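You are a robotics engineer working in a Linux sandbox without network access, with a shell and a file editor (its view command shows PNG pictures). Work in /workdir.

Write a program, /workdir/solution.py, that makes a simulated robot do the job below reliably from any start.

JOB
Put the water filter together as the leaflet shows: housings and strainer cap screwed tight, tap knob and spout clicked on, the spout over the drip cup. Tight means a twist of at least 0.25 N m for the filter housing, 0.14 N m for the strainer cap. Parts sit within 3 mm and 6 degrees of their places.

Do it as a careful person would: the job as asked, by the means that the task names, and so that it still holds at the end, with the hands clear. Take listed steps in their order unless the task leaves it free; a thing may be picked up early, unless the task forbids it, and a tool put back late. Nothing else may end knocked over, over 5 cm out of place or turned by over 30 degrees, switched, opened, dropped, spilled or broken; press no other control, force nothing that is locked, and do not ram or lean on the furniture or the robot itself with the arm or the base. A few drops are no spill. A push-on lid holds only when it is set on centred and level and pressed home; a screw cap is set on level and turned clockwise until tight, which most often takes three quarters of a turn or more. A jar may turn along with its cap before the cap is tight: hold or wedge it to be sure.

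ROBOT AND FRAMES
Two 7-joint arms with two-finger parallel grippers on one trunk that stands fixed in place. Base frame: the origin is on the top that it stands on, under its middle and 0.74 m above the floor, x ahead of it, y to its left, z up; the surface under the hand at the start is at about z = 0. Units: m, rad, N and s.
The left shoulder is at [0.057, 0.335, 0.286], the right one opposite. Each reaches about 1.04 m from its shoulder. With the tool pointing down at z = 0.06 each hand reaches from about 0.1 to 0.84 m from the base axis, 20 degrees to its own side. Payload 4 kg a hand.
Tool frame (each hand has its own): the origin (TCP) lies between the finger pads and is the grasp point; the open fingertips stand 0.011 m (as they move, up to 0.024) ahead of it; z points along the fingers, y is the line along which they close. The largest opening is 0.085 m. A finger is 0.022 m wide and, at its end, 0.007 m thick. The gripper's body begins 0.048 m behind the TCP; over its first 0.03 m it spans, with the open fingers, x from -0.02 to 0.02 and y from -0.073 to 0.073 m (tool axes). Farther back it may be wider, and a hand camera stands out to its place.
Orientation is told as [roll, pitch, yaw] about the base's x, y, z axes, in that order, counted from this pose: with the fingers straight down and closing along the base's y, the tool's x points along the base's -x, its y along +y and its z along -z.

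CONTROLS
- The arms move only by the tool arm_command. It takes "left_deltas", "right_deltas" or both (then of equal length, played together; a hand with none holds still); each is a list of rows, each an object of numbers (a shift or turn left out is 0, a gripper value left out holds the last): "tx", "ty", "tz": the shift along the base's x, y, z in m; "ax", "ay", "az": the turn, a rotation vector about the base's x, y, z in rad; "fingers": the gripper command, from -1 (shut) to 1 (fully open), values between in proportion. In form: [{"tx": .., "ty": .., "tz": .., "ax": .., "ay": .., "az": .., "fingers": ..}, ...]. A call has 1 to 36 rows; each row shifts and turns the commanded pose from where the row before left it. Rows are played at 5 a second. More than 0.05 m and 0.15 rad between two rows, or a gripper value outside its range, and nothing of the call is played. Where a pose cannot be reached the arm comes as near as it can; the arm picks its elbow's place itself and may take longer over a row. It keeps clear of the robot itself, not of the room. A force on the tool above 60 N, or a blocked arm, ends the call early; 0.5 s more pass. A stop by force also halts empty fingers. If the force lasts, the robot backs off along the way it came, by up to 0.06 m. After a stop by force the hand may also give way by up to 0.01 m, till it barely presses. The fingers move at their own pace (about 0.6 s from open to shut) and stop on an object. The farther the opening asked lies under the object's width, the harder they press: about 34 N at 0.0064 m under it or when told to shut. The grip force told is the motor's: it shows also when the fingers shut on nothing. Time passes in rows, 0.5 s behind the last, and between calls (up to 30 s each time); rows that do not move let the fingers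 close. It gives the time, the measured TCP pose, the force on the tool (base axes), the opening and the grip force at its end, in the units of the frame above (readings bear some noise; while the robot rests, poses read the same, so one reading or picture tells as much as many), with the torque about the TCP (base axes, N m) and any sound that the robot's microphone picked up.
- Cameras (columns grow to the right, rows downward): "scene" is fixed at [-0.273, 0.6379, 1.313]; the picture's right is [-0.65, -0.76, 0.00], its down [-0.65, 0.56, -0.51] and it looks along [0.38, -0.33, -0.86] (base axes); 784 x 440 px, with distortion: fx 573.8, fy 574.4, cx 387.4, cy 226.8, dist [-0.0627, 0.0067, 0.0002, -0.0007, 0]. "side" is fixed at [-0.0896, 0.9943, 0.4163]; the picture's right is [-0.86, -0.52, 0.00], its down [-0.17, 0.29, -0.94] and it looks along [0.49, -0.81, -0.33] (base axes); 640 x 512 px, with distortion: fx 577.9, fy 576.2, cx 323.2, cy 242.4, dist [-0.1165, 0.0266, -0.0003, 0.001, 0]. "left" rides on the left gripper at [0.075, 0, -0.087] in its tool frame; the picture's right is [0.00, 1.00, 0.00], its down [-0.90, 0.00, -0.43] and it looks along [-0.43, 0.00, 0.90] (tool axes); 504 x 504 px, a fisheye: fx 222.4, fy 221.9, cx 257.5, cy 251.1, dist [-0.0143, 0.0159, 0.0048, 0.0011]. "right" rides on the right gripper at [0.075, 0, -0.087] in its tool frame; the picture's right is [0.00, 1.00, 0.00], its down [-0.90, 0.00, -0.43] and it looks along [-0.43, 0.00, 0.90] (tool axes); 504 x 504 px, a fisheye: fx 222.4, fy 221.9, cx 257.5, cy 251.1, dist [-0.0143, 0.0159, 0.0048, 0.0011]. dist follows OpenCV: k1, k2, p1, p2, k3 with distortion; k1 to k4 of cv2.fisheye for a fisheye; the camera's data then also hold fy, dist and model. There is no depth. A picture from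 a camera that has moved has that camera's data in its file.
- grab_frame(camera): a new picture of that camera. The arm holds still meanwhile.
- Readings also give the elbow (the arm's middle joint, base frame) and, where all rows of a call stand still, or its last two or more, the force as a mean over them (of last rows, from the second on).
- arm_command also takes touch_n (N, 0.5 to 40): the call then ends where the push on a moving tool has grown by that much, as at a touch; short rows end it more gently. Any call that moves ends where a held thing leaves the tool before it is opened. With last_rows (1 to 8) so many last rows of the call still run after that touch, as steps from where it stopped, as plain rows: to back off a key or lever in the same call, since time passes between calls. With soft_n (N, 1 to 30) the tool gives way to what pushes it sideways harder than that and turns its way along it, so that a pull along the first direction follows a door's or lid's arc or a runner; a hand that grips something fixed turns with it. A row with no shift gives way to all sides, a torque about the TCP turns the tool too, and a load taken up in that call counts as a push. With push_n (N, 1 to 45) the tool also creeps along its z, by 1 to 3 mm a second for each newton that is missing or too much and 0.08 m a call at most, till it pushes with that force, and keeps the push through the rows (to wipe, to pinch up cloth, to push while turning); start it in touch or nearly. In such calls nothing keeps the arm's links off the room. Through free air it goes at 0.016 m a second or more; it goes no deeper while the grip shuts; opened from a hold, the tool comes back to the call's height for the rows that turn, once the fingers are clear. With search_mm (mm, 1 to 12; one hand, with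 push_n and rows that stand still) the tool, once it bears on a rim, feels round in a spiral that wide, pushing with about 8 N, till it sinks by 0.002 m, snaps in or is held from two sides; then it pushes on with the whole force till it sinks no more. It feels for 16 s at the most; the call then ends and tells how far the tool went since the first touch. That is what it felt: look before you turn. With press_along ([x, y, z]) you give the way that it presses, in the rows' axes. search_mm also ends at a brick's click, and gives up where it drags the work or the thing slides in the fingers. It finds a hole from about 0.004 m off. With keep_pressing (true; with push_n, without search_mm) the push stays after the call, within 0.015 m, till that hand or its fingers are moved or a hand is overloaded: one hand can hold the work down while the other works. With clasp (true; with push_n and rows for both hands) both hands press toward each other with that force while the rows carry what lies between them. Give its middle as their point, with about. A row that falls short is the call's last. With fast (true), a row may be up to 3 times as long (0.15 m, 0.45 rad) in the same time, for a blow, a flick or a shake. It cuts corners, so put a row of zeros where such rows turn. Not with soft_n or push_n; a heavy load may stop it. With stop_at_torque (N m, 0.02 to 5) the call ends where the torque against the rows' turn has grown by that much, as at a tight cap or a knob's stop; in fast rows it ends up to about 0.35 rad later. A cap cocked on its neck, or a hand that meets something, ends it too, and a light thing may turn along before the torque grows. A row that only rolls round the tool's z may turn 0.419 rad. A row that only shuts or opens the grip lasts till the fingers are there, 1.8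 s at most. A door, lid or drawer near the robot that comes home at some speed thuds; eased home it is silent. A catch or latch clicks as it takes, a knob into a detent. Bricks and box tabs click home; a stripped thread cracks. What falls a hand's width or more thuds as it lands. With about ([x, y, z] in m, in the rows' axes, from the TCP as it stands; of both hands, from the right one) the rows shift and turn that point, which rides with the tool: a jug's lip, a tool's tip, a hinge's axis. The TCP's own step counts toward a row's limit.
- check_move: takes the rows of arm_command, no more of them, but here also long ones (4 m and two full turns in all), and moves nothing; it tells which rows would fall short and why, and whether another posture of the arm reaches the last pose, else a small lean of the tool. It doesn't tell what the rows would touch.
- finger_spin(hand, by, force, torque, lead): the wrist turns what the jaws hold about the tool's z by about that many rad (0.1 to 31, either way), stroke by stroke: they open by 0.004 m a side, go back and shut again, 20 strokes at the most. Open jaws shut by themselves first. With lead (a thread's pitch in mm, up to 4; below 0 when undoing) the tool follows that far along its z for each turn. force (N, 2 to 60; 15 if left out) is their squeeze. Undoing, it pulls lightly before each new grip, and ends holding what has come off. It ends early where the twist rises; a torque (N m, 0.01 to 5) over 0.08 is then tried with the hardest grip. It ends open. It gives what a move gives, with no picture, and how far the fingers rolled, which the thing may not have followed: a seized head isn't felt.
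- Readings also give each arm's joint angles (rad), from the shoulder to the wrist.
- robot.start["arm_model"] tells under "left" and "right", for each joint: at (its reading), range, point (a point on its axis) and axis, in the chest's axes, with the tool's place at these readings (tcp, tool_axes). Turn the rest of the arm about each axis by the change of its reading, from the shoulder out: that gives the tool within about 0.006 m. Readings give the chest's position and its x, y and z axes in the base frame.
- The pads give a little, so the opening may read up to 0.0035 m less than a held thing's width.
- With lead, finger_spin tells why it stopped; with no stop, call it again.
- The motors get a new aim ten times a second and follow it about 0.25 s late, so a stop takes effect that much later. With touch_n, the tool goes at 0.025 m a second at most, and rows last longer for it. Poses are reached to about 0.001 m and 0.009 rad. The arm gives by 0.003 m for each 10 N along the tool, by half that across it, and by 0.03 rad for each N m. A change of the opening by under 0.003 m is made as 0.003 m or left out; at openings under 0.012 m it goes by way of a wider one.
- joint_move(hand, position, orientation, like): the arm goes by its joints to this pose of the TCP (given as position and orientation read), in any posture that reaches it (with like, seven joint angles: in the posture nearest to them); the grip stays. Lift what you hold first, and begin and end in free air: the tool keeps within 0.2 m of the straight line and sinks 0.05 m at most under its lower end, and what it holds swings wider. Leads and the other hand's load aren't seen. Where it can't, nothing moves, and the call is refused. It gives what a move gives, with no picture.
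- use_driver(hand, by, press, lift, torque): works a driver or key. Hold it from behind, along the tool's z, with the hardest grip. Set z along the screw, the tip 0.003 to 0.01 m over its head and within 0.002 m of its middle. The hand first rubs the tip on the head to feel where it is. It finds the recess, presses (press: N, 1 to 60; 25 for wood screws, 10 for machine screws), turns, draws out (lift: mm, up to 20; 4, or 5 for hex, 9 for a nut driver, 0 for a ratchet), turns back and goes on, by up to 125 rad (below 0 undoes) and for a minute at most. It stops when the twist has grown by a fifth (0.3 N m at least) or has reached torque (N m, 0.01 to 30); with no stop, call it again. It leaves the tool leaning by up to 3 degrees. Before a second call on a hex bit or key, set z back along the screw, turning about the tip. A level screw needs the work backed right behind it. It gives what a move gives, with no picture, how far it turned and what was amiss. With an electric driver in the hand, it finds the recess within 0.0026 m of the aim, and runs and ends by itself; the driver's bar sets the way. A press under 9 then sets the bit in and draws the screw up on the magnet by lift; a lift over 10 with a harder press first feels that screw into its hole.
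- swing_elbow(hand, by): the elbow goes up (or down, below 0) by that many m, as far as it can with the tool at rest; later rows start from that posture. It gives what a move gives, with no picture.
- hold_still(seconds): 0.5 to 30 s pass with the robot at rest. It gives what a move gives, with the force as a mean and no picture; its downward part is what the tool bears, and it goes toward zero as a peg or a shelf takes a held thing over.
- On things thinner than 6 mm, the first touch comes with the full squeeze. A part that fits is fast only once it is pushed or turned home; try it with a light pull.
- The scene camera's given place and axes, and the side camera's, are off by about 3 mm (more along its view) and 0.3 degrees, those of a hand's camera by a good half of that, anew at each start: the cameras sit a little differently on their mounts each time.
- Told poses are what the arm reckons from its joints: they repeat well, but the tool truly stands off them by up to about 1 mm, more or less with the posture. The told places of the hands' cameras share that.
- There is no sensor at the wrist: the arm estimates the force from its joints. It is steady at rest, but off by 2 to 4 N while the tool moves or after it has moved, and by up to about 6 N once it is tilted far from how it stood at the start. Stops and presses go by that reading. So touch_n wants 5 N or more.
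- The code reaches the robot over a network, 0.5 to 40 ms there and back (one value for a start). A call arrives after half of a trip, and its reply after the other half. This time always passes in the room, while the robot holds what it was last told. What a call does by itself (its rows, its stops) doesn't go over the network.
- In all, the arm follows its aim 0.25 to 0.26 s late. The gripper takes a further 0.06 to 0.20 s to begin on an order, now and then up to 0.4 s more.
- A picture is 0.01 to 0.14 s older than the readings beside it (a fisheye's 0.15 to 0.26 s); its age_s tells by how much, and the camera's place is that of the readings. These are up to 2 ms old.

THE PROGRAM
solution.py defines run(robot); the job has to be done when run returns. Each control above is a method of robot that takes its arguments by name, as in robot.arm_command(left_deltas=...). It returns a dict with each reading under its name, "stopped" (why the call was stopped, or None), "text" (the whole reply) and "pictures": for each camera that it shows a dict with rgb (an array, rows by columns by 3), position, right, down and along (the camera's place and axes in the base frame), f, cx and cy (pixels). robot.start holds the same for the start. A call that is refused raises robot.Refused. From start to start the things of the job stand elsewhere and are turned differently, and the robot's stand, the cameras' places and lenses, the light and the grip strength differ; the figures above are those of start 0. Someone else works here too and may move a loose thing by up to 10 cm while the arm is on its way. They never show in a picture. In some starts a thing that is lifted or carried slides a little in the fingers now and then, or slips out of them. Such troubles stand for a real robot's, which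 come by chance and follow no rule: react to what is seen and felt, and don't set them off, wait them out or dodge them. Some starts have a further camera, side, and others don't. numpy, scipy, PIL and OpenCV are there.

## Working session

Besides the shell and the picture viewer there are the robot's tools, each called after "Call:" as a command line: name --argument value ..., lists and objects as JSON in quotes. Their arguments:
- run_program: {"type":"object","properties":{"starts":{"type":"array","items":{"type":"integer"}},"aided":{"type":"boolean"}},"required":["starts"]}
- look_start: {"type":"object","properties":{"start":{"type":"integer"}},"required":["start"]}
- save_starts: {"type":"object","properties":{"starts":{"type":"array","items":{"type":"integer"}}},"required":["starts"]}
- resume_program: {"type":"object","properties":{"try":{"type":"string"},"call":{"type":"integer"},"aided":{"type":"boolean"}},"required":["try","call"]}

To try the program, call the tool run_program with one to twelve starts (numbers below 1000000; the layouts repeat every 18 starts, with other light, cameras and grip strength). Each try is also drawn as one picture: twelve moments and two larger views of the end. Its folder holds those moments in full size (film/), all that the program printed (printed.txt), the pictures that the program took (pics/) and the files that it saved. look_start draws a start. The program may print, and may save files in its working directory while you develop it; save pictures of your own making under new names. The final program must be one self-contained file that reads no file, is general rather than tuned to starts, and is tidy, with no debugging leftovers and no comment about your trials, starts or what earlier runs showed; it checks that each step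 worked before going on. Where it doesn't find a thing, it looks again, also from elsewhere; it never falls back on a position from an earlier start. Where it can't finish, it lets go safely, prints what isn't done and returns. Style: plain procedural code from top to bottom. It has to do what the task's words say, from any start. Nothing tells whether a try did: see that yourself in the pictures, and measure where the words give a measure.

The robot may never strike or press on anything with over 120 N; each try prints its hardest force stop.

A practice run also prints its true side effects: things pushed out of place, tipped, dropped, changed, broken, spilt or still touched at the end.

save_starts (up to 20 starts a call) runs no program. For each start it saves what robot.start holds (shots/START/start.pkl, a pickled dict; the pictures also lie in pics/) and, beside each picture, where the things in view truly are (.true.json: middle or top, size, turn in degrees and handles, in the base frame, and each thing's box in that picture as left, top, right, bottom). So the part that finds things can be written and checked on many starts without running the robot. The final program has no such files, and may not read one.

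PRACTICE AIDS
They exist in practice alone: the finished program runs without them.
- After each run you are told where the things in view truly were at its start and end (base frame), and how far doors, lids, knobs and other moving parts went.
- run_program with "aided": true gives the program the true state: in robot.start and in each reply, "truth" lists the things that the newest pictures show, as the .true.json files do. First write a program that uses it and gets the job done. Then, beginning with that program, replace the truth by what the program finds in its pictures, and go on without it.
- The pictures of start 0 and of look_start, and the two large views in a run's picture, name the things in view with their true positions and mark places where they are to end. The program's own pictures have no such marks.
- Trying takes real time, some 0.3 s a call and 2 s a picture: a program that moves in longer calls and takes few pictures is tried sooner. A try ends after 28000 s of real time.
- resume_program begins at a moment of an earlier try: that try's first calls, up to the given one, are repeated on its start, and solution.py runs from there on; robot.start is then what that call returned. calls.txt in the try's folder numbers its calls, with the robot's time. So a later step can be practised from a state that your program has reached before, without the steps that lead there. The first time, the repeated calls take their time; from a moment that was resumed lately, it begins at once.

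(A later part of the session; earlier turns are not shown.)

```bash
cd /workdir; cat src/j_job.py
```

```text
# ---------------------------------------------------------------- handling parts

def holds(hand, thing):
    return width(hand) > thing['across'] - .004


def rise(hand):
    line(hand, raised(tool(hand), max(0, HIGH + .024 - tool(hand)[2, 3])))


def withdraw(hand):
    """Draws the open hand back along its fingers and up."""
    T = tool(hand)
    feel(hand, backed(T, .02), force=12)
    line(hand, backed(T, NEAR))
    line(hand, over(T))


def sink(hand, height):
    """Lowers the tool gently until it bears, at most to this height."""
    feel(hand, raised(tool(hand), height - tool(hand)[2, 3]), .002, 6, .006)


def press(hand, force, **options):
    play(hand, [{}] * 6, push_n=force, press_along=[0, 0, -1], **options)


def approach(thing, hand, T, opening=None):
    """Brings the fingers to a part, looking at it on the way; False if that has to be planned anew."""
    calibrate_hand(hand)
    grip, start = np.linalg.inv(thing['pose']) @ T, thing['pose']
    if not travel(hand, over(T)):
        W['failed'].append((hand, T))
        return False
    W['hand'] = hand
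    play(hand, fingers(opening or KINDS[thing['kind']]['opening']))
    for back in (NEAR, 0)[int(apart(over(T), backed(T, NEAR)) < .04):]:
        gone = follow_parts(look(hand), thing)
        T = thing['pose'] @ grip
        changed = thing['pose'][:3, 2] @ start[:3, 2] < .99 or apart(thing['pose'], start) > .015
        if gone or changed or rate(hand, thing, T, .04, opening, .1) == np.inf:
            rise(hand)
            if gone:
                W['gone'].append(gone)
                find_again(gone)
            elif not changed:
                W['failed'].append((hand, T))
            return False
        if back == 0:
            line(hand, backed(T, NEAR), .005)
        if feel(hand, backed(T, back)) > .0025:
            W['failed'].append((hand, T))
            withdraw(hand)
            return False
    return True


def nudge(thing):
    """Pushes or rolls a part out of a tight spot with the shut fingertips; False if there is no way to."""
    plan = plan_nudge(thing)
    if plan is None:
        return False
    hand, T, stroke, rolling = plan
    if approach(thing, hand, T, .001):
        if rolling:
            sink(hand, tool(hand)[2, 3] - .012)
            play(hand, rows_of(stroke, 0 * Z, .003), push_n=5, press_along=[0, 0, -1])
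            # The fingertips leave slowly and square to its surface, or they would set it rolling back.
            line(hand, shifted(tool(hand), .004 * (Z + unit(stroke))), .0005)
        else:
            feel(hand, shifted(tool(hand), stroke), .004, 10)
            line(hand, shifted(tool(hand), -.005 * unit(stroke)))
        feel(hand, raised(tool(hand), .02), force=12)
        withdraw(hand)
        find_again(thing)
    return True


def pick(thing, hand, T, across):
    """Grips a part and lifts it to the height of travel."""
    nominal = np.linalg.inv(T) @ thing['pose']
    if not approach(thing, hand, T):
        return False
    thing['across'], thing['taken from'], T = across, thing['pose'], tool(hand)
    play(hand, fingers(across - .01))
    if holds(hand, thing) and width(hand) < across + .004:
        thing['held'] = thing['gripped'] = np.linalg.inv(T) @ thing['pose']
        thing['held'][1, 3] = nominal[1, 3]
        if feel(hand, raised(T, .025), force=12) < .003 or not holds(hand, thing):
            line(hand, raised(T, lift_of(thing['kind'], thing['pose'])), .02)
            thing.pop('askew', None)
            return True
        line(hand, T, .005)
        del thing['held']
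        if thing['kind'] in CLICKS and any(stands_at(thing, seat) for kind, _, seat in STEPS if kind == thing['kind']):
            thing['fast'] = True
    W['failed'].append((hand, T))
    play(hand, fingers(KINDS[thing['kind']]['opening']))
    withdraw(hand)
    if 'fast' not in thing:
        W['gone'].append(thing)
        find_again(thing)
    return False


def aim(thing, goal, near):
    """The tool's pose that brings the held part to the goal, turned as little as may be from the pose near."""
    options = goal @ turns_of(thing['kind'], 180) @ np.linalg.inv(thing['held'])
    T = options[(options[:, :3, :3] * near[:3, :3]).sum((1, 2)).argmax()]
    if thing['kind'] == 'ring':
        T = backed(backed(T, -.021) @ pose(R=spin(X, W.get('dip', 0) * np.sign(thing['held'][1, 3]))), .021)
    return T


def line_up(thing, hand, goal, seat, again):
    """Carries the held part to just over its goal, or its seat if it has one, and gives the tool's pose for it there, or None."""
    for attempt in range(3):
        goal = goal if seat is None else on_base(seat)
        (cost,), (T,) = rate_site(hand, thing, goal, np.linalg.inv(thing['held'])[None], .3)
        lift = lift_of(thing['kind'], goal)
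        if cost == np.inf or not holds(hand, thing):
            return None
        if not travel(hand, raised(T, lift)):
            W['failed'].append((hand, T))
            continue
        for height, lower in ((lift, .028), (.028, .012)):
            view = look(hand)
            if not holds(hand, thing):
                return None
            if height == lift and (not follow_load(thing, hand, [view]) or thing['kind'] == 'spout' or again or attempt):
                follow_load(thing, hand, look_from_side(thing, hand) + [look(hand)])
            if seat is not None and not follow_base(view, goal[:3, 3], .42 if height == lift and not attempt else .25):
                line(hand, raised(T, lift))
                find_base_again(hand)
                break
            goal = goal if seat is None else on_base(seat)
            before, T = T, aim(thing, goal, T)
            if apart(T, before) > .004 and rate(hand, thing, T, lift, margin=.1) == np.inf:
                line(hand, raised(before, lift))
                break
            line(hand, raised(T, height), .005)
            if lower < .02:
                return T
            if feel(hand, raised(T, lower)) > .003:
                line(hand, raised(T, lift))
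                break
    return None


def set_down(hand, T, beyond, short, search):
    """Lowers the held part from just over T until it bears, feeling for its hole if told to and if it stays too high."""
    height, W['clicked'] = T[2, 3], False
    if feel(hand, raised(T, .006), .004) < .002:
        feel(hand, raised(T, -beyond), .002, 6, beyond + .002)
    if search and tool(hand)[2, 3] > height + short:
        press(hand, 9, search_mm=5)
        sink(hand, height - beyond)
    return tool(hand)[2, 3] < height + short or W['clicked']


def centre_ring(ring, hand, seat):
    """Looks at the held ring just over its socket, shifts it till they are concentric and lowers it onto the rim."""
    view = look(hand)
    ring['pose'] = tool(hand) @ ring['held']
    share = fit(ring, [view], (.002, .002, .0003, .02, .02, .02), screens(ring))
    miss = (on_base(seat) - ring['pose'])[:3, 3] * (1, 1, 0) + W.get('inject', 0)
    if share > KINDS['ring']['sure'] and np.linalg.norm(miss) > .0004:
        play(hand, rows_of(miss, 0 * Z, .002))
    feel_down = [{'tz': -.0015}] * 5
    play(hand, feel_down, touch_n=6)


def click_home(hand):
    """Presses the held part on, and tells whether it clicked or at least withstands a light pull."""
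    for force in (24, 32):
        if not W['clicked']:
            press(hand, force)
    # The first pull only takes the push off.
    return W['clicked'] or all(feel(hand, raised(tool(hand), .008), .001, 8) > .004 for _ in range(2))


def put(thing, hand, goal, seat=None):
    """Sets the held part down, on its way or on its seat, and lets go; False if it is still held or was lost."""
    kind, drop, clicks = thing['kind'], 0, seat is not None and thing['kind'] in CLICKS
    if seat is not None:
        drop = LET_GO.get(kind, 0)
    elif kind == 'spout' and goal[2, 2] > .99 and covers(W['base'], goal[:3, 3]):
        seat, drop = pose((*SPOUT_SOCKET, .0375), on_base(np.eye(4))[:3, :3].T @ goal[:3, :3]), .003
    for attempt in range(3):
        T = line_up(thing, hand, goal, None if seat is None else raised(seat, drop), attempt > 0)
        if T is None:
            break
        beyond = .016 if seat is None else 0 if drop and kind != 'ring' else .004
        short = .016 if seat is None else SHORT.get(kind, .008)
        down = set_down(hand, T, beyond, short, seat is not None and kind != 'ring')
        if down and kind == 'ring' and seat is not None:
            centre_ring(thing, hand, seat)
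        if down and holds(hand, thing) and (not clicks or click_home(hand)):
            thing['pose'] = goal if seat is None else on_base(seat)
            if clicks:
                thing.update(fast=True, heard=W['clicked'])
            del thing['held']
            play(hand, fingers(KINDS[kind]['opening']))
            withdraw(hand)
            return True
        feel(hand, raised(tool(hand), .03), force=15)
        line(hand, raised(T, lift_of(kind, goal)))
    return False


def put_aside(thing, hand):
    """Gets rid of a part that could not be fitted in the grip that it has; if it fell, everything is sought anew."""
    spots = [spot for lying in (False, True) for spot in free_spots(thing, lying, 3)] if holds(hand, thing) else []
    if any(holds(hand, thing) and put(thing, hand, spot) for spot in spots + [thing['taken from']]):
        return
    let_go(hand)
    survey(look_around(hand, tool(hand)[:3, 3]))


def let_go(hand):
    """Lowers what the hand still holds until it rests on something, and leaves it there."""
    thing = load(hand)
    if thing and holds(hand, thing):
        feel(hand, raised(tool(hand), .02 - tool(hand)[2, 3]), force=6)
        play(hand, fingers(KINDS[thing['kind']]['opening']))
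        withdraw(hand)
    forget([thing])
    rise(hand)


def fetch(kind, seat):
    """Brings a part of this kind to its seat or one stage nearer to it; False if no way to is seen.

    One that blocks the seat comes first.
    """
    parts = [thing for thing in loose_parts() if thing['kind'] == kind]
    place = solids_of([dict(kind=kind, pose=on_base(seat))])
    parts = [thing for thing in parts if gap(core(thing), place).min() < min(KINDS[kind]['radius'], .02) + .005] or parts
    plans = [(thing, plan_move(thing, on_base(seat))) for thing in parts]
    plans = [(plan[0], thing, *plan[1:]) for thing, plan in plans if plan]
    if not plans:
        return any(nudge(thing) for thing in parts)
    _, thing, hand, T, across, spot = min(plans, key=lambda plan: plan[0])
    where = (on_base(seat), seat) if spot is None else (spot,)
    if pick(thing, hand, T, across) and not put(thing, hand, *where):
        put_aside(thing, hand)
    return True


# ---------------------------------------------------------------- making parts fast

def come_over(thing, grip, opening, strokes):
    """Brings an open hand over a part on the base, and gives the hand, its pose at the part and its stroke, or None."""
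    for attempt in range(3):
        plan = plan_twist(thing, grip, opening, strokes)
        if plan is None:
            break
        hand, T, stroke = plan
        calibrate_hand(hand)
        if not travel(hand, over(T)):
            W['failed'].append((hand, T))
            continue
        W['hand'] = hand
        play(hand, fingers(opening))
        view = look(hand)
        if not follow_base(view, thing['pose'][:3, 3], .25 if attempt else .42):
            find_base_again(hand)
            continue
        seen = dict(thing)
        if thing['kind'] in THREADS and fit(seen, [view], (.002, .002, .0005, .003, .003, .003), screens(thing)) < .3:
            break
        T[:2, 3] = seen['pose'][:2, 3]
        line(hand, over(T), .005)
        return hand, T, stroke
    return None


def press_ring(ring):
    """Pushes a ring down around its socket, with a fingertip on either side and again across; whether it lies flat."""
    plan = come_over(ring, backed(pose(.0025 * Z, DOWN), tip(.049)), .049, [90])
    if plan is None:
        return False
    hand, start, stroke = plan
    short = []
    for T in (start, pose(start[:3, 3], spin(Z, -stroke) @ start[:3, :3])):
        line(hand, raised(T, .03))
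        short.append(feel(hand, T, .003, 10))
        line(hand, raised(T, .03))
    rise(hand)
    return max(short) < .003


def height_of_top(hand, about):
    """Feels with the shut fingertips how high the top of the part under the hand is."""
    play(hand, fingers(0))
    ahead = -(finger_balls(0)[:, :3] @ tool(hand)[2, :3]).min()
    feel(hand, pose((*about[:2], about[2] + .01 + ahead), tool(hand)[:3, :3]))
    sink(hand, about[2] - .004 + ahead)
    height = tool(hand)[2, 3] - ahead
    withdraw(hand)
    return height


def screw(thing):
    """Turns a housing or the cap clockwise, stroke by stroke, and tells whether it is tight."""
    spec, (pitch, tight), turns = KINDS[thing['kind']], THREADS[thing['kind']], thing.get('turns', 0)
    across, home = 2 * spec['radius'], raised(thing['seat'], -pitch * (TURNS - turns))
    grip = backed(pose((spec['half'] - .018 - pitch * (TURNS - turns)) * Z, DOWN), tip(across))
    plan = come_over(thing, grip, spec['opening'], (160, 125, 90, 60, 40))
    if plan is None:
        return False
    hand, T, stroke = plan
    going, stops, told = feel(hand, raised(T, pitch * (TURNS - turns))) < .003, 0, tool(hand)
    while going and stops < 2 and turns < TURNS + 1.5:
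        start = raised(T, pitch * max(0, TURNS - turns))
        line(hand, start, told=told)
        play(hand, fingers(across - .008))
        before, going = tool(hand), abs(width(hand) - across) < .004
        if going:
            sinking = -pitch * np.clip(TURNS - turns, 0, stroke / 2 / np.pi) * Z
            free = play(hand, rows_of(sinking, -stroke * Z, .01), stop_at_torque=tight)
            told = pose(start[:3, 3] + sinking, spin(Z, -stroke) @ start[:3, :3]) if free else tool(hand)
            gained = -turn_between(before[:3, :3], tool(hand)[:3, :3])[2]
            turns, stops = turns + gained / 2 / np.pi, 0 if free else 1 if gained > .6 else stops + 1
            if gained > 1:
                # The part has swung the hand about the thread's true axis: the next stroke is centred on that.
                R = spin(Z, -gained)[:2, :2]
                T[:2, 3] = np.linalg.solve(np.eye(2) - R, tool(hand)[:2, 3] - R @ before[:2, 3])
        play(hand, fingers(spec['opening']))
    withdraw(hand)
    done = stops >= 2 and abs(turns - TURNS) < .5
    if going and not done:
        # The turns do not add up, so the part's height has to tell how far down its thread it is.
        top = on_base(home)[:3, 3] + spec['half'] * Z
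        left = np.clip((height_of_top(hand, top) - top[2]) / pitch, 0, TURNS)
        done, turns = left < 1, TURNS - left
    thing['turns'] = TURNS if done else min(turns, TURNS)
    thing['seat'] = raised(home, pitch * (TURNS - thing['turns']))
    return done


def finish(thing, step):
    """Presses or screws down a part that stands on its seat, and counts the step as done once it is seen to be."""
    kind, _, seat = STEPS[step]
    thing.setdefault('seat', seat)
    move_base(W['base']['pose'])
    if kind in THREADS and screw(thing):
        for part in W['things']:
            if 'seat' in part and np.allclose(part['seat'][:2, 3], seat[:2, 3]):
                part['fast'] = True
    done = 'fast' in thing or (press_ring(thing) if kind == 'ring' else kind not in THREADS)
    move_base(W['base']['pose'])
    view = look(W['hand'])
    if not follow_base(view, thing['pose'][:3, 3], .33):
        find_base_again(W['hand'])
    if (kind == 'ring' and not done) or not sits(thing, [view]):
        find_again(thing)
    elif done:
        thing['step'] = step


# ---------------------------------------------------------------- the job

def steps_left():
    return sorted(set(range(len(STEPS))) - {thing.get('step') for thing in W['things']})


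def advance(step):
    """Does the next thing that a step of the leaflet needs; False if nothing could be tried."""
    kind, _, seat = STEPS[step]
    for thing in things_of(kind):
        upright = (abs(thing['pose'][2, 2]) if 'either_way' in KINDS[kind] else thing['pose'][2, 2]) > .98
        if stands_at(thing, seat) and upright and (kind not in CLICKS or 'fast' in thing):
            finish(thing, step)
            return True
    return fetch(kind, seat)


def assemble():
    """Works through the leaflet, always at the first step that is not done, and looks the filter over at the end."""
    effort, step = np.zeros(len(STEPS)), None
    while steps_left() and effort.max() < 20:
        if step != steps_left()[0]:
            step, W['failed'] = steps_left()[0], []
        effort[step] += 1
        if not advance(step):
            effort[step] += 5
            W['gone'] += [dict(thing) for thing in loose_parts() if thing['kind'] == STEPS[step][0]]
            survey()
        if not steps_left():
            check_seats(look_around(W['hand'], on_base(pose((*CUP_RING, 0)))[:3, 3]))


def run(robot):
    W.clear()
    W.update(robot=robot, now=robot.start, things=[], gone=[], failed=[], hand='left', calibrated=set(), clicked=False,
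             mount={hand: np.eye(4) for hand in HANDS}, table=np.array([(-.1, -.6), (.66, .42)]))
    load_arms(robot.start)
    try:
        for hand in HANDS:
            play(hand, fingers(0) + rows_of(max(0, .33 - tool(hand)[2, 3]) * Z, 0 * Z, .03))
        survey()
        if 'base' in W:
            assemble()
    except robot.Refused as refusal:
        print('The robot refused a move:', refusal)
        let_go(W['hand'])
    for hand in HANDS:
        park(hand)
    left = [STEPS[step][1] for step in steps_left()]
    print('Not fitted: ' + ', '.join(left) if left else 'The water filter is put together.')
```

```bash
cd /workdir; cat src/c_vision.py
```

```text
# ---------------------------------------------------------------- pictures

def eye(view):
    """The camera's pose, corrected for how it sits on its mount."""
    return view['told'] @ W['mount'][view['hand']]


def project(view, points):
    T = eye(view)
    x, y, z = np.moveaxis((points - T[:3, 3]) @ T[:3, :3], -1, 0)
    off = np.hypot(x, y) + 1e-9
    angle = np.minimum(np.arctan2(off, z), 1.5)
    scale = angle * np.polyval(view['lens'], angle ** 2) / off
    return np.stack([x * scale, y * scale], -1) * view['focus'] + view['middle']


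def make_view(picture, hand, readings):
    """A picture with its camera's data, and with a fourth layer that is 0 where it shows the robot."""
    axes = Rotation.from_matrix(np.c_[picture['right'], picture['down'], picture['along']]).as_matrix()
    view = dict(hand=hand, told=pose(picture['position'], axes), lens=np.r_[picture['dist'][::-1], 1],
                focus=np.array([picture['f'], picture['fy']]), middle=np.array([picture['cx'], picture['cy']]) - .5)
    clear = np.zeros(picture['rgb'].shape[:2], np.uint8)
    cv2.circle(clear, view['middle'].astype(int), int(.475 * len(clear)), 1, -1)
    around = unit(np.array([d for d in itertools.product((-1, 0, 1), repeat=3) if any(d)]))
    for arm in HANDS:
        width = max(readings[arm + '_gripper_width'], 0)
        balls = np.vstack([finger_balls(width), hand_balls(width)])
        balls = balls[balls[:, 2] > (-.09 if arm == hand else -1)]
        for centre, radius in zip(*robot_balls(arm, np.array(readings[arm + '_joint angles']), balls)):
            blot(clear, view, centre + (radius + .001) * around)
    for T, half in TRUNK:
        for z in np.linspace(-1, 1, 12):
            section = around * np.r_[half[[0, -2]], 0] + (0, 0, z * half[-1])
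            blot(clear, view, carry(T, np.vstack([section, section + (0, 0, half[-1] / 6 * (z < 1))])))
    view['image'] = np.dstack([picture['rgb'], 255 * cv2.erode(clear, np.ones((3, 3)))])
    return view


def blot(mask, view, points):
    """Clears the part of the mask that a small convex body covers."""
    T = eye(view)
    if (unit(points - T[:3, 3]) @ T[:3, 2]).max() > .3:
        cv2.fillConvexPoly(mask, cv2.convexHull(project(view, points).round().astype(np.int32)), 0)


def pixels(view, where):
    """The colours at these places in a picture, kept above 0, and how far they are clear of the robot."""
    values = cv2.remap(view['image'], where[..., 0], where[..., 1], cv2.INTER_LINEAR).astype(np.float32)
    return values[..., :3] + 10, values[..., 3] / 255


def sample(view, points):
    return pixels(view, project(view, points).astype(np.float32))


def guise(kind, T, camera):
    """The outline that suits this view: on a map, from the side, or with the strainer's hoops too close to tell apart."""
    sight, lying = camera - T[:3, 3], abs(T[2, 2]) < .75
    name = 'side' if lying or (kind == 'spout' and T[2, 3] > .1 and unit(sight)[2] < .8) else 'outline'
    if kind == 'strainer':
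        spacing = np.linalg.norm(np.cross(sight, T[:3, 2])) / (sight @ sight)
        name = 'mapped' if sight[2] > 9 and not lying else 'blurred' if spacing < 2 or sight @ sight > .35 ** 2 else name
    return KINDS[kind].get(name, KINDS[kind]['outline'])


def silhouette(kind, T, camera):
    """The edges of a thing as seen from there: their places, outward directions and colours."""
    rows = reframe(guise(kind, T, camera), T)
    back = unit(camera - rows[:, :3])
    facing = (rows[:, 6:9] * back).sum(1)
    shown = (rows[:, 15] > 0) | ((facing > 0) != ((rows[:, 9:12] * back).sum(1) > 0))
    out = np.cross(rows[:, 3:6], back) * np.where((facing > 0) | (rows[:, 15] > 0), 1, -1)[:, None]
    shown &= np.linalg.norm(out, axis=1) > .3
    out = unit(out[shown])
    return rows[shown, :3] + out * rows[shown, 15:], out, rows[shown, 12:15]


def fall(thing, change, colour):
    """How much a change in the picture looks like leaving this colour.

    On chrome, and on a housing, which may be darker than a sunlit table, any change counts a little.
    """
    amount = (change * colour).sum(-1)
    return np.maximum(amount, 2 * np.abs(change[..., 2])) if thing['kind'] in ('spout', 'housing') else amount


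def unhidden(points, camera, solids):
    line_of_sight = points[:, None] + np.geomspace(.006, .3, 22)[:, None] * unit(camera - points)[:, None]
    return (gap(line_of_sight, solids, .002) > .001).all(1)


def edges(thing, view, reach, others):
    """Looks across the thing's outline, reach pixels each way, for the edge in the picture.

    Gives for each point in plain sight its place, its outward direction, the size of a pixel there,
    how many pixels farther out the edge lies and how clear that edge is.
    """
    camera = eye(view)[:3, 3]
    points, out, colour = silhouette(thing['kind'], thing['pose'], camera)
    distance = np.linalg.norm(camera - points, axis=1)
    own = [(thing['pose'] @ T, half) for T, half in KINDS[thing['kind']].get('opaque', ())]
    keep = unhidden(points, camera, others) & unhidden(points + .022 * unit(camera - points), camera, own) & (distance < .7)
    if not keep.any():
        return np.zeros((0, 3)), np.zeros((0, 3)), *np.zeros((3, 0))
    points, out, colour, pixel = points[keep], out[keep], colour[keep], np.maximum(distance[keep], .14) / view['focus'][0]
    steps = np.arange(-reach - 2, reach + 2.1, .5)
    across, clear = sample(view, points[:, None] + steps[:, None] * (out * pixel[:, None])[:, None])
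    drop = fall(thing, np.log(across[:, :-6] / across[:, 6:]), colour[:, None])
    change = across[:, 1:-5] - across[:, 5:-1] + across[:, 2:-4] - across[:, 4:-2]
    steps = steps[3:-3]
    level = (across[:, 1:-7] + across[:, 7:-1]) / 2
    before, top, after = [fall(thing, part / level, colour[:, None]) for part in (change[:, :-2], change[:, 1:-1], change[:, 2:])]
    merit = (top >= np.maximum(before, after)) * np.minimum(top, 1.6) * (1 - .4 * (steps[1:-1] / reach) ** 2)
    i, at = np.arange(len(points)), merit.argmax(1)
    offset = steps[at + 1] + .25 * np.clip((after - before) / np.maximum(2 * top - before - after, 1e-6), -1, 1)[i, at]
    clarity = np.clip(drop[i, at + 1], 0, 1) * (merit[i, at] > 0) * clear[i, at + 1] * clear[i, at + 7]
    keep = clear[:, len(steps) // 2 - 1:len(steps) // 2 + 8].min(1) > .99
    return points[keep], out[keep], pixel[keep], offset[keep], clarity[keep]


def normal_equations(thing, view, reach, others, centre):
    """Least-squares terms for a shift of the thing and a turn about the centre.

    Wild points count little, and so does an offset that all edges share, since blur can cause that.
    """
    points, out, pixel, offset, clarity = edges(thing, view, reach, others)
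    J = np.hstack([out, np.cross(points - centre, out)]) / pixel[:, None]
    weight = clarity ** 2 / (1 + (offset / (.35 * reach)) ** 2)
    weighted = J.T * weight - np.outer(weight @ J, weight) / (weight.sum() + 10)
    return weighted @ J, weighted @ offset


def fit(thing, views, spread, others=(), reaches=(5, 4, 3, 2, 2), frame=None):
    """Moves the thing onto its outline in the pictures, and gives how well it then matches (0 to 1).

    spread tells how far it may be off: shifts along and turns about the axes of frame.
    """
    frame = pose(thing['pose'][:3, 3]) if frame is None else frame
    centre, axes = frame[:3, 3], np.kron(np.eye(2), frame[:3, :3])
    stiffness = axes @ np.diag(1 / np.square(spread)) @ axes.T
    moved = np.zeros(6)
    for reach in reaches:
        terms = [normal_equations(thing, view, reach, others, centre) for view in views]
        step = np.linalg.solve(stiffness + sum(t[0] for t in terms), sum(t[1] for t in terms) - stiffness @ moved)
        thing['pose'] = pose(centre + step[:3], turn(step[3:])) @ shifted(thing['pose'], -centre)
        centre, moved = centre + step[:3], moved + step
    return match(thing, views, others)


def match(thing, views, others=()):
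    """The share of the thing's outline that the pictures bear out; what is hardly seen gets little."""
    found = seen = 0
    for view in views:
        _, _, pixel, offset, clarity = edges(thing, view, 2, others)
        weight = np.minimum(1, .0015 / pixel) ** 2
        found += (weight * clarity * np.exp(-(offset / 1.8) ** 2)).sum()
        seen += weight.sum()
    return found / (seen + 6)


def in_sight(thing, view, others):
    """The share of the thing's outline that this picture could show."""
    return len(edges(thing, view, 2, others)[0]) / (len(silhouette(thing['kind'], thing['pose'], eye(view)[:3, 3])[0]) + 1)


def right_way_round(thing, views, others):
    """Above 0 if the pictures show the part's hollow end, which is dark in its middle, at the end where it should be."""
    spec, T, total = KINDS[thing['kind']], thing['pose'], 0
    mouth, hole, least = spec['mouth']
    radii = np.array([.4 * hole, .6 * hole + .4 * spec['radius']])
    for view, end in itertools.product(views, (1, -1)):
        face = carry(T, radii[:, None, None] * (spin(Z, circle(12)) @ X) + end * spec['half'] * Z)
        camera = eye(view)[:3, 3]
        colours, clear = sample(view, face)
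        shown = (clear.min(0) > .99) & unhidden(face[1], camera, others)
        if end * T[:3, 2] @ unit(camera - face[0, 0]) > (.7 if thing['kind'] == 'housing' else .35) and shown.sum() > 6:
            inner, outer = np.median(colours[:, shown, 2], axis=1)
            total += end * mouth * np.clip(np.log(outer / inner) / least - 1, -1, 1)
    return total


def calibrate(thing, spread, views, others):
    """Finds how the hand cameras sit on their mounts, from views of one thing from many sides."""
    stiffness = np.diag(1 / np.square(np.r_[spread, np.tile((.001, .001, .002, .002, .002, .002), 2)]))
    moved = np.zeros(18)
    for hand, at in zip(HANDS, (6, 12)):
        moved[at:at + 6] = np.r_[W['mount'][hand][:3, 3], turn_between(np.eye(3), W['mount'][hand][:3, :3])]
    for reach in (4, 3, 2, 2, 2):
        A, b = stiffness.copy(), -stiffness @ moved
        centre = thing['pose'][:3, 3]
        for view in views:
            H, g = normal_equations(thing, view, reach, others, centre)
            R, lever = eye(view)[:3, :3], centre - eye(view)[:3, 3]
            J, at = np.eye(6, 18), 6 + 6 * HANDS.index(view['hand'])
            J[:, at:at + 6] = -np.block([[R, np.cross(R.T, lever).T], [np.zeros((3, 3)), R]])
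            A, b = A + J.T @ H @ J, b + J.T @ g
        step = np.linalg.solve(A, b)
        moved += step
        thing['pose'] = pose(centre + step[:3], turn(step[3:6]) @ thing['pose'][:3, :3])
        for hand in {view['hand'] for view in views}:
            at = 6 + 6 * HANDS.index(hand)
            W['mount'][hand] = pose(moved[at:at + 3], turn(moved[at + 3:at + 6]))


# ---------------------------------------------------------------- finding things

# How far a thing may be off, along and about x, y and z, as it stands, lies or leans on something.
STANDING, LYING, ASKEW = (.02, .02, .0002, .0005, .0005, .3), (.02, .02, .001, .015, .015, .3), (.02, .02, .005, .15, .15, .3)


def top_view(scan, height, cell):
    """The scanned area as seen from straight above, sharp for what lies at this height."""
    key = round(height / .006), cell
    if key not in scan['maps']:
        low, high = scan['area']
        cells = np.ceil((high - low) / cell / 6).astype(int)
        x, y = np.meshgrid(*[low[i] + (np.arange(cells[i]) * 6 + 2.5) * cell for i in (0, 1)], indexing='ij')
        points = np.stack([x, y, np.full_like(x, key[0] * .006)], -1)
        size = tuple(6 * cells[::-1])
        total, weights = 0, 1e-9
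        for view in scan['views']:
            camera = eye(view)[:3, 3]
            sight = points[:, :, None] + np.linspace(.04, .7, 8)[:, None] * (camera - points)[:, :, None]
            weight = (gap(sight, scan['screens'], .002) > 0).all(-1) * unit(camera - points)[..., 2] ** 5
            where = cv2.resize(project(view, points).astype(np.float32), size)
            flat, clear = pixels(view, where)
            weight = cv2.resize(weight.astype(np.float32), size) * clear * cv2.blur(clear, (9, 9)) ** 4
            if weight.max() > 0:
                usual = np.median(flat[::4, ::4][weight[::4, ::4] >= .2 * weight[::4, ::4].max()], 0)
                total, weights = total + np.log(flat / usual) * weight[..., None], weights + weight[..., None]
        scan['maps'][key] = cv2.GaussianBlur(total / weights, (0, 0), .6)
    return scan['maps'][key]


def ridges(flat):
    """How much each place stands out as a thin streak, as a chrome tube does on any ground."""
    disc = cv2.getStructuringElement(cv2.MORPH_ELLIPSE, (7, 7))
    return np.minimum(np.maximum(*[cv2.morphologyEx(flat @ np.float32(colour), cv2.MORPH_TOPHAT, disc) for colour in (PALE, (2, -4, 2))]), .5)


def candidates(kind, stances, scan, cell, count, taken=()):
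    """The most likely poses of a thing in the scanned area; stances are its poses at x = y = 0."""
    shape = np.array(top_view(scan, 0, cell).shape[:2])
    best, which, levels = np.full(shape, -9, np.float32), np.zeros(shape, int), {}
    border = int(.36 / cell)
    places = np.dstack([*(scan['area'][0][:, None, None] + cell * np.indices(shape)), np.zeros(shape)])
    unknown = gap(places + .013 * Z, solids_of(W['things'], SEARCH_ORDER) + TRUNK, .01) > .006
    for n, stance in enumerate(stances):
        points, out, colours = silhouette(kind, stance, np.array([.001, .002, 50]))
        chosen = np.linspace(0, len(points) - 1, min(len(points), 60)).astype(int)
        total = np.zeros(shape, np.float32)
        for point, way, colour in zip(points[chosen], out[chosen], colours[chosen]):
            key = round(point[2] / .006), tuple(colour)
            if key not in levels:
                flat = top_view(scan, point[2], cell)
                level = ridges(flat) * unknown if kind == 'spout' else flat @ colour.astype(np.float32)
                levels[key] = np.pad(level, border, 'edge')
            (a, b), (c, d) = [border + np.round(point[:2] / cell + by * way[:2]).astype(int) for by in (-.8, 1.6)]
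            drop = levels[key][a:a + shape[0], b:b + shape[1]] - levels[key][c:c + shape[0], d:d + shape[1]]
            total += np.clip(drop, -.3, .8, out=drop)
        total /= len(chosen) + 1
        which[total > best] = n
        best = np.maximum(best, total)
    best[gap(places + stances[0][:3, 3] + .003 * Z, taken, .006) < .005] = -9
    found = []
    for _ in range(count):
        i, j = np.unravel_index(best.argmax(), shape)
        if best[i, j] > .08:
            found.append(shifted(stances[which[i, j]], places[i, j]))
        cv2.circle(best, (int(j), int(i)), 8, -9, -1)
    return found
```

```bash
cd /workdir; cat src/d_find.py src/e_move.py
```

```text
def make_scan(views, low, high):
    return dict(views=views, area=np.array([low, high], float), maps={}, screens=solids_of(W['things'], ['leaflet']))


def things_of(kind):
    return [thing for thing in W['things'] if thing['kind'] == kind]


def covers(thing, p, margin=0.):
    """Whether a point lies over the base or a tray."""
    half = KINDS[thing['kind']]['solids'][0][1]
    return (np.abs((p - thing['pose'][:3, 3]) @ thing['pose'][:3, :2]) < half[:2] + margin).all()


def floor_under(p):
    return max([0] + [height for kind, height in (('tray', .004), ('base', DECK)) for t in things_of(kind) if covers(t, p)])


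def find_large(kind, scan, yaws, count=1):
    found = []
    for T in candidates(kind, pose(R=spin(Z, yaws)), scan, .005, count + 3):
        thing = dict(kind=kind, pose=T)
        thing['match'] = fit(thing, scan['views'], STANDING, scan['screens'], (8, 6, 5, 4, 3, 2))
        found.append(thing)
    kept = []
    for thing in sorted(found, key=lambda t: -t['match']):
        if thing['match'] > .25 and all(np.linalg.norm(thing['pose'][:3, 3] - t['pose'][:3, 3]) > .2 for t in kept):
            kept.append(thing)
    return kept[:count]


def find_table(scan):
    """The table's two corners: on each side, the first long straight edge on the way out from the robot."""
    flat = top_view(scan, 0, .005)
    grid = [scan['area'][0, axis] + .005 * np.arange(flat.shape[axis]) for axis in (0, 1)]
    inner = np.array([(-.03, -.5), (.62, .38)])
    corners = np.zeros((2, 2))
    for axis, other, share in ((0, 1, 65), (1, 0, 35)):
        band = np.moveaxis(flat, axis, 0)[:, (grid[other] > inner[0, other]) & (grid[other] < inner[1, other])]
        step, where = np.percentile(np.abs(band[2:] - band[:-2]).sum(-1), share, axis=1), grid[axis][1:-1]
        for side, beyond in enumerate((inner[0, axis] - where, where - inner[1, axis])):
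            strength = step * (beyond > 0)
            corners[side, axis] = where[np.argmin(np.where(strength > .4 * strength.max(), beyond, 9))]
    return corners


def stances_of(kind):
    """The ways a part can rest on a level surface at height 0, in groups that are searched together."""
    spec, yaws = KINDS[kind], spin(Z, circle(64))
    if kind == 'ring':
        return [pose((0, 0, .0105))[None], pose((0, 0, .0025))[None]]
    if kind == 'spout':
        return [pose(R=yaws @ spin(Y, -.035)), pose((0, 0, .011), np.vstack([yaws @ spin(X, way * 1.62) for way in (1, -1)]))]
    return [pose((0, 0, spec['half']))[None], pose((0, 0, spec['radius']), yaws[:32:2] @ spin(Y, np.pi / 2))]


def leaning_spouts():
    """The ways the spout can hang from the base with its bend on the table."""
    R = np.vstack([spin(Z, circle(40)) @ spin(X, way * 1.87) @ spin(Z, roll) for way in (1, -1) for roll in (-.45, 0, .45)])
    return raised(pose(R=R), .006 - (GOOSENECK @ R[:, 2].T).min(0))


def views_near(views, p):
    """The nearest few pictures in which the robot does not hide this place."""
    def remoteness(view):
        return np.linalg.norm(eye(view)[:3, 3] - p) + 1 - sample(view, p[None, None])[1][0, 0]
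    return sorted(views, key=remoteness)[:5]


def core(thing):
    """Points well inside the thing."""
    if thing['kind'] == 'ring':
        return carry(thing['pose'], spin(Z, circle(12)) @ X * .025)
    return np.vstack([carry(T, np.outer(np.linspace(-.8, .8, 5) * half[-1], Z)) for T, half in solids_of([thing])])


def middle(thing):
    return core(thing).mean(0)


def bottom(kind, T):
    """The height of a part's lowest point at this pose."""
    return min(S[2, 3] - abs(S[2, 2]) * half[1] - np.hypot(*S[2, :2]) * half[0] for S, half in solids_of([dict(kind=kind, pose=T)]))


def settle(thing, views, others, reaches=(4, 3, 2, 2)):
    """Fits a resting part to the pictures, trying also the ways of resting that look much like this one."""
    kind, T = thing['kind'], thing['pose']
    if kind != 'spout' and abs(T[2, 2]) < .5 and not thing.get('askew'):
        T = pose(T[:3, 3], turn(np.cross(T[:3, 2], unit(T[:3, 2] * (1, 1, 0)))) @ T[:3, :3])
    options = [dict(thing, pose=T)] + [dict(thing, pose=T @ FLIP)] * (kind == 'housing')
    if kind == 'strainer':
        options += [dict(kind=kind, pose=shifted(stance, (*T[:2, 3], floor_under(T[:3, 3]))), askew=False)
                    for group in stances_of(kind) for stance in group[::2]]
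    for option in options:
        spread = ASKEW if option.get('askew') else STANDING if abs(option['pose'][2, 2]) > .9 else LYING
        if len(views) == 1:
            spread = np.minimum(spread, (1, 1, .001, .03, .03, 1))
        option['match'] = fit(option, views, spread, others, reaches, pose(middle(option)))
    best = max(options, key=lambda option: option['match'])
    if kind == 'housing':
        # Its two ends differ little, so what earlier pictures showed still counts for half.
        lead = thing.get('lead', 0) / 2 + options[0]['match'] - options[1]['match'] + .15 * right_way_round(options[0], views, others)
        best = dict(options[int(lead < 0)], lead=min(abs(lead), .2))
    elif 'mouth' in KINDS[kind] and right_way_round(best, views, others) < 0:
        best['pose'] = best['pose'] @ FLIP
        best['match'] = match(best, views, others)
    thing.update(best)


def try_askew(thing, views, others):
    """Lets the part leave its level rest, if the pictures clearly show it leaning on something or raised."""
    if thing['kind'] == 'spout' and thing['pose'][2, 2] > .9:
        return
    free = dict(thing, askew=True)
    for reaches in ((7, 5, 4), (4, 3, 2, 2)):
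        settle(free, views, others, reaches)
    tilt = np.arccos(min(1, abs(free['pose'][:3, 2] @ thing['pose'][:3, 2])))
    differs = thing['kind'] == 'spout' or tilt > .09 or abs(middle(free) - middle(thing))[2] > .004
    sunk = min(map(floor_under, core(free))) - bottom(free['kind'], free['pose'])
    if free['match'] > thing['match'] + .04 and differs and sunk < (.006 if thing['kind'] == 'spout' and tilt > .09 else .002):
        thing.update(free)


def screens(without=None):
    """What can hide a thing from a camera."""
    return solids_of([thing for thing in W['things'] if thing is not without and thing['kind'] not in ('tray', 'rails')])


def stands_at(thing, seat):
    """Whether a part stands on this seat, however it is turned."""
    T = np.linalg.inv(W['base']['pose'] @ seat) @ thing['pose']
    return np.hypot(*T[:2, 3]) < .005 and abs(T[2, 3]) < .013 and abs(T[2, 2]) > .93


def light_in_neck(views):
    """For each picture that looks into the neck, how light it is there beside the deck: an empty neck is dark."""
    ring, others = spin(Z, circle(8)) @ X, solids_of(W['things'], ['cap', 'housing', 'spout', 'leaflet'])
    points = carry(W['base']['pose'], np.array([(*NECK, .06) + .003 * ring, (*NECK, DECK) + .026 * ring]))
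    shares = []
    for view in views:
        camera = eye(view)[:3, 3]
        colours, clear = sample(view, points)
        if unit(camera - points[0, 0])[2] > .8 and clear[0].min() > .99 and unhidden(points[0], camera, others).all():
            shares.append(np.median(colours[0, :, 1]) / np.median(colours[1, :, 1]))
    return shares


def within(thing, area):
    points = core(thing)
    return (np.abs(points[:, :2] - area.mean(0)) < np.ptp(area, axis=0) / 2).all() and points[:, 2].min() > 0


def has_room(thing):
    """Whether a part would be on its seat there, or clear of all that is known."""
    seated = any(stands_at(thing, seat) for kind, _, seat in STEPS if kind == thing['kind'])
    return ((seated or gap(core(thing), screens() + TRUNK).min() > .001)
            and all(apart(thing['pose'], known['pose']) > .015 for known in things_of(thing['kind'])))


def doubts(thing):
    """How often a part of this kind was thought to be here and did not turn out to be."""
    return sum(gone['kind'] == thing['kind'] and apart(gone['pose'], thing['pose']) < .012 for gone in W['gone'])


def guesses_for(kind, scan, count):
    """Poses in which a part may be found, in rounds: on the table, on the base and, for the spout, between the two."""
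    solids = screens() + TRUNK
    for floor in (.002, DECK):
        poses = [T for stances in stances_of(kind) for T in candidates(kind, raised(stances, floor), scan, .0025, count, solids)]
        poses = [raised(T, floor_under(T[:3, 3]) - floor) for T in poses if abs(floor_under(T[:3, 3]) - floor) < .01]
        poses = [T for T in poses if kind != 'ring' or T[2, 3] < floor + .006 or any(covers(t, T[:3, 3]) for t in things_of('tray'))]
        if floor == DECK:
            poses += [W['base']['pose'] @ seat for name, _, seat in STEPS if name == kind]
        if floor == DECK and kind == 'ring':
            poses += [W['base']['pose'] @ pose((*place, .0475), turn(.36 * axis)) for place in SOCKETS for axis in spin(Z, circle(8)) @ X]
        if floor < DECK and kind == 'spout':
            poses += [tray['pose'] @ pose(R=spin(Z, yaw)) @ SPOUT_ON_TRAY for tray in things_of('tray') for yaw in (0, np.pi)]
        yield poses
    if kind == 'spout':
        yield candidates(kind, leaning_spouts(), scan, .0025, count, solids)


def find_parts(kind, scan, count, share):
    """Adds up to so many parts of one kind to the known things, if their match is this share of a sure one."""
    found = []
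    for poses in guesses_for(kind, scan, 3 * count + 7) if count else ():
        fitted, others = [dict(kind=kind, pose=T) for T in poses], screens() + TRUNK
        for thing in fitted:
            settle(thing, views_near(scan['views'], middle(thing)), others)
        for rank, thing in enumerate(sorted(fitted, key=lambda t: -t['match'])):
            if rank < count + 2 or (kind == 'spout' and abs(thing['pose'][2, 2]) < .9):
                try_askew(thing, views_near(scan['views'], middle(thing)), others)
            thing['match'] -= .15 * max(0, doubts(thing) - (thing['match'] > KINDS[kind]['sure']))
        for thing in sorted(fitted, key=lambda t: -t['match']):
            likely = thing['match'] > share * KINDS[kind]['sure'] and within(thing, scan['area'])
            if len(found) < count and likely and has_room(thing):
                found.append(thing)
                W['things'].append(thing)
        if len(found) == count:
            return found
    if kind == 'strainer' and count and min(light_in_neck(scan['views']), default=0) > .6:
        found = [dict(kind=kind, pose=W['base']['pose'] @ seat) for name, _, seat in STEPS if name == kind]
        W['things'] += found
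    return found


# ---------------------------------------------------------------- moving

PARK = np.array([0, -.25, 0, 1, 0, 1.9, 0])
# Hands and loads travel at this height or above, well clear of any loose part.
HIGH = .15
# The last look at a part is taken from this far back along the fingers.
NEAR = .05


def call(control, **arguments):
    """Works one of the robot's controls, keeps its readings and tells whether it ran to its end."""
    W['now'] = getattr(W['robot'], control)(**arguments)
    W['clicked'] |= any(sound in str(W['now'].get('heard')) for sound in ('snap', 'click'))
    return not W['now']['stopped']


def other(hand):
    return HANDS[hand == 'left']


def joints(hand):
    return np.array(W['now'][hand + '_joint angles'])


def width(hand):
    return W['now'][hand + '_gripper_width']


def tool(hand):
    R = Rotation.from_euler('xyz', W['now'][hand + '_orientation']).as_matrix()
    return pose(W['now'][hand + '_position'], R @ DOWN)


def play(hand, rows, **options):
    return all(call('arm_command', **{hand + '_deltas': rows[i:i + 36]}, **options) for i in range(0, len(rows), 36))


def fingers(opening):
    return [{'fingers': float(np.clip(2 * opening / OPEN - 1, -1, 1))}]


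def rows_of(shift, twist, step):
    count = max(1, int(np.ceil(np.linalg.norm(shift) / step)), int(np.ceil(np.linalg.norm(twist) / .141)))
    return [dict(zip(('tx', 'ty', 'tz', 'ax', 'ay', 'az'), (np.r_[shift, twist] / count).tolist()))] * count


def line(hand, T, step=.03, told=None, **options):
    """Goes straight to the pose; told is the pose last commanded, for when a load has bent the arm away from it."""
    here = tool(hand) if told is None else told
    return play(hand, rows_of(T[:3, 3] - here[:3, 3], turn_between(here[:3, :3], T[:3, :3]), step), **options)


def feel(hand, T, step=.005, force=7, near=.002):
    """Goes straight toward the pose until something is touched, and gives how far it stays short."""
    left = apart(tool(hand), T)
    for _ in range(4):
        arrived = line(hand, T, step, touch_n=force)
        before, left = left, apart(tool(hand), T)
        if arrived or left < near or before - left < .001:
            break
    return left


def arm_solids(hand, q):
    T, elbow = forward(hand, q)
    wrist = backed(T, WRIST)[:3, 3]
    return [rod(W['arm'][hand]['shoulder'], elbow, .065), rod(elbow, wrist, .06), rod(wrist, backed(T, -.025)[:3, 3], .1)]


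def walls():
    """The walls to the right of the table and ahead of it."""
    (_, right), (front, _) = W['table']
    return [box((0, right - .505, 0), (2, .5, 2)), box((front + .512, 0, 0), (.5, 2, 2))]


def room(without=None):
    """All that stands still: the trunk, the things, the walls, the table and whatever may lie beyond its left edge."""
    things = [thing for thing in W['things'] if thing is not without]
    arches = [(thing['pose'] @ ARCH[0], ARCH[1]) for thing in things if thing['kind'] == 'spout' and thing['pose'][2, 2] > .9]
    return (TRUNK + solids_of(things) + arches + walls()
            + [box((0, 0, -.5), (2, 2, .5)), box((0, W['table'][1, 1] + .53, 0), (2, .5, .1))])


def clearance(hand, q, balls, solids):
    centres, radii = robot_balls(hand, q, balls)
    return gap(centres, solids, .085) - radii


def load(hand):
    return next((thing for thing in W['things'] if 'held' in thing and hand == W['hand']), None)


def load_balls(hand):
    """Balls, in the tool frame, that cover the part in this hand."""
    held = [dict(load(hand), pose=load(hand)['held'])] if load(hand) else []
    return [np.c_[carry(T, np.outer(np.linspace(-1, 1, 6) * max(half[1] - half[0] / 2, 0), Z)), [half[0]] * 6]
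            for T, half in solids_of(held)]


def effort_of(hand, way):
    """How long a way through these joint angles takes; a load is better not carried higher than need be."""
    return (np.abs(np.diff(way, axis=0)).max(1) + .3).sum() + (6 * forward(hand, way)[0][:, 2, 3].max() if load(hand) else 0)


def route(hand, goal):
    """The quickest clear way to these joint angles, as a list of joint angles, or None."""
    start, shoulder = joints(hand), W['arm'][hand]['shoulder']
    balls = np.vstack([finger_balls(max(width(hand), 0)), hand_balls(max(width(hand), 0)), *load_balls(hand)])
    tallest = .115 if things_of('leaflet') else .28
    solids = room(load(hand)) + arm_solids(other(hand), joints(other(hand))) + [box((0, 0, 0), (2, 2, tallest))]
    ends = np.array([start, goal])
    end_poses, end_room = forward(hand, ends)[0], clearance(hand, ends, balls, solids).min(1)
    stops = []
    for q, T in zip(ends, end_poses):
        out = (backed(T, WRIST)[:3, 3] - shoulder) * (1, 1, 0)
        lifts = [up * Z + pull * (.42 * unit(out) - out) for up, pull in ((.07, 0), (.16, 0), (.12, .6), (.26, 1))]
        above, slack = inverse(hand, shifted(np.array([T] * len(lifts)), np.array(lifts)))
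        above[:, 6] = q[6]
        stops.append([None, *above[slack > .03]])
    hubs = [None] + [np.r_[pan, lean, 0, bend, 0, np.pi - lean - bend, (start[6] + goal[6]) / 2]
                     for pan in (start[0], (start[0] + goal[0]) / 2, goal[0], 0) for lean, bend in ((.2, 1.8), (.2, 1.5), (-.1, 1.5))]
    ways = [[q for q in (start, a, hub, b, goal) if q is not None] for a, hub, b in itertools.product(stops[0], hubs, stops[1])]
    known, best, least = {}, None, .012
    for way in sorted(ways, key=lambda way: effort_of(hand, np.array(way))):
        lack = 0
        for a, b in zip(way, way[1:]):
            key = a.tobytes(), b.tobytes()
            if key not in known and lack < least:
                q = np.linspace(a, b, 4 + int(np.abs(b - a)[:6].max() / .04 + abs(b - a)[6] / .15))
                wanted = (end_room - .3 * np.abs(end_room) + .2 * apart(forward(hand, q)[0][:, None], end_poses)).min(1)
                known[key] = (np.minimum(wanted, .02) - clearance(hand, q, balls, solids).min(1)).max()
            lack = max(lack, known.get(key, 0))
        if lack <= 0:
            return way[1:]
        if lack < least:
            best, least = way[1:], lack
    return best


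def swing(hand, goal):
    """Goes by the joints, in pieces so short that the tool neither sinks nor strays on them."""
    for pieces in range(1, 8):
        q = np.linspace(joints(hand), goal, 8 * pieces + 1)
        path = forward(hand, q)[0]
        parts = np.array([path[i:i + 9, :3, 3] for i in range(0, 8 * pieces, 8)])
        if ((parts[:, ::8, 2].min(1) - parts[:, :, 2].min(1)).max() < .03
                and np.linalg.norm(parts[:, 4] - parts[:, ::8].mean(1), axis=1).max() < .12):
            break
    return all(call('joint_move', hand=hand, position=T[:3, 3].tolist(), like=like.tolist(),
                    orientation=Rotation.from_matrix(T[:3, :3] @ DOWN).as_euler('xyz').tolist())
               for T, like in zip(path[8::8], q[8::8]))


def travel_by_joints(hand, goal):
    if np.abs(goal - joints(hand)).max() < .08 and apart(forward(hand, goal)[0], tool(hand)) < .002:
        return True
    for _ in range(2):
        way = route(hand, goal)
        try:
            return way is not None and all(swing(hand, q) for q in way)
        except W['robot'].Refused:
            # A load close to the robot's body has to be drawn clear of it first.
            if tool(hand)[0, 3] > .3 or not line(hand, shifted(tool(hand), (.06, 0, .04))):
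                break
    return False


def park(hand):
    return np.abs(joints(hand) - PARK).max() < .2 or travel_by_joints(hand, PARK)


def travel(hand, T):
    """Brings the tool to a pose high over the table, with the other arm out of the way."""
    goal, slack = inverse(hand, T)
    return slack > 0 and park(other(hand)) and travel_by_joints(hand, goal)


def look(hand):
    call('hold_still', seconds=.5)
    return make_view(W['robot'].grab_frame(camera=hand)['pictures'][hand], hand, W['now'])
```

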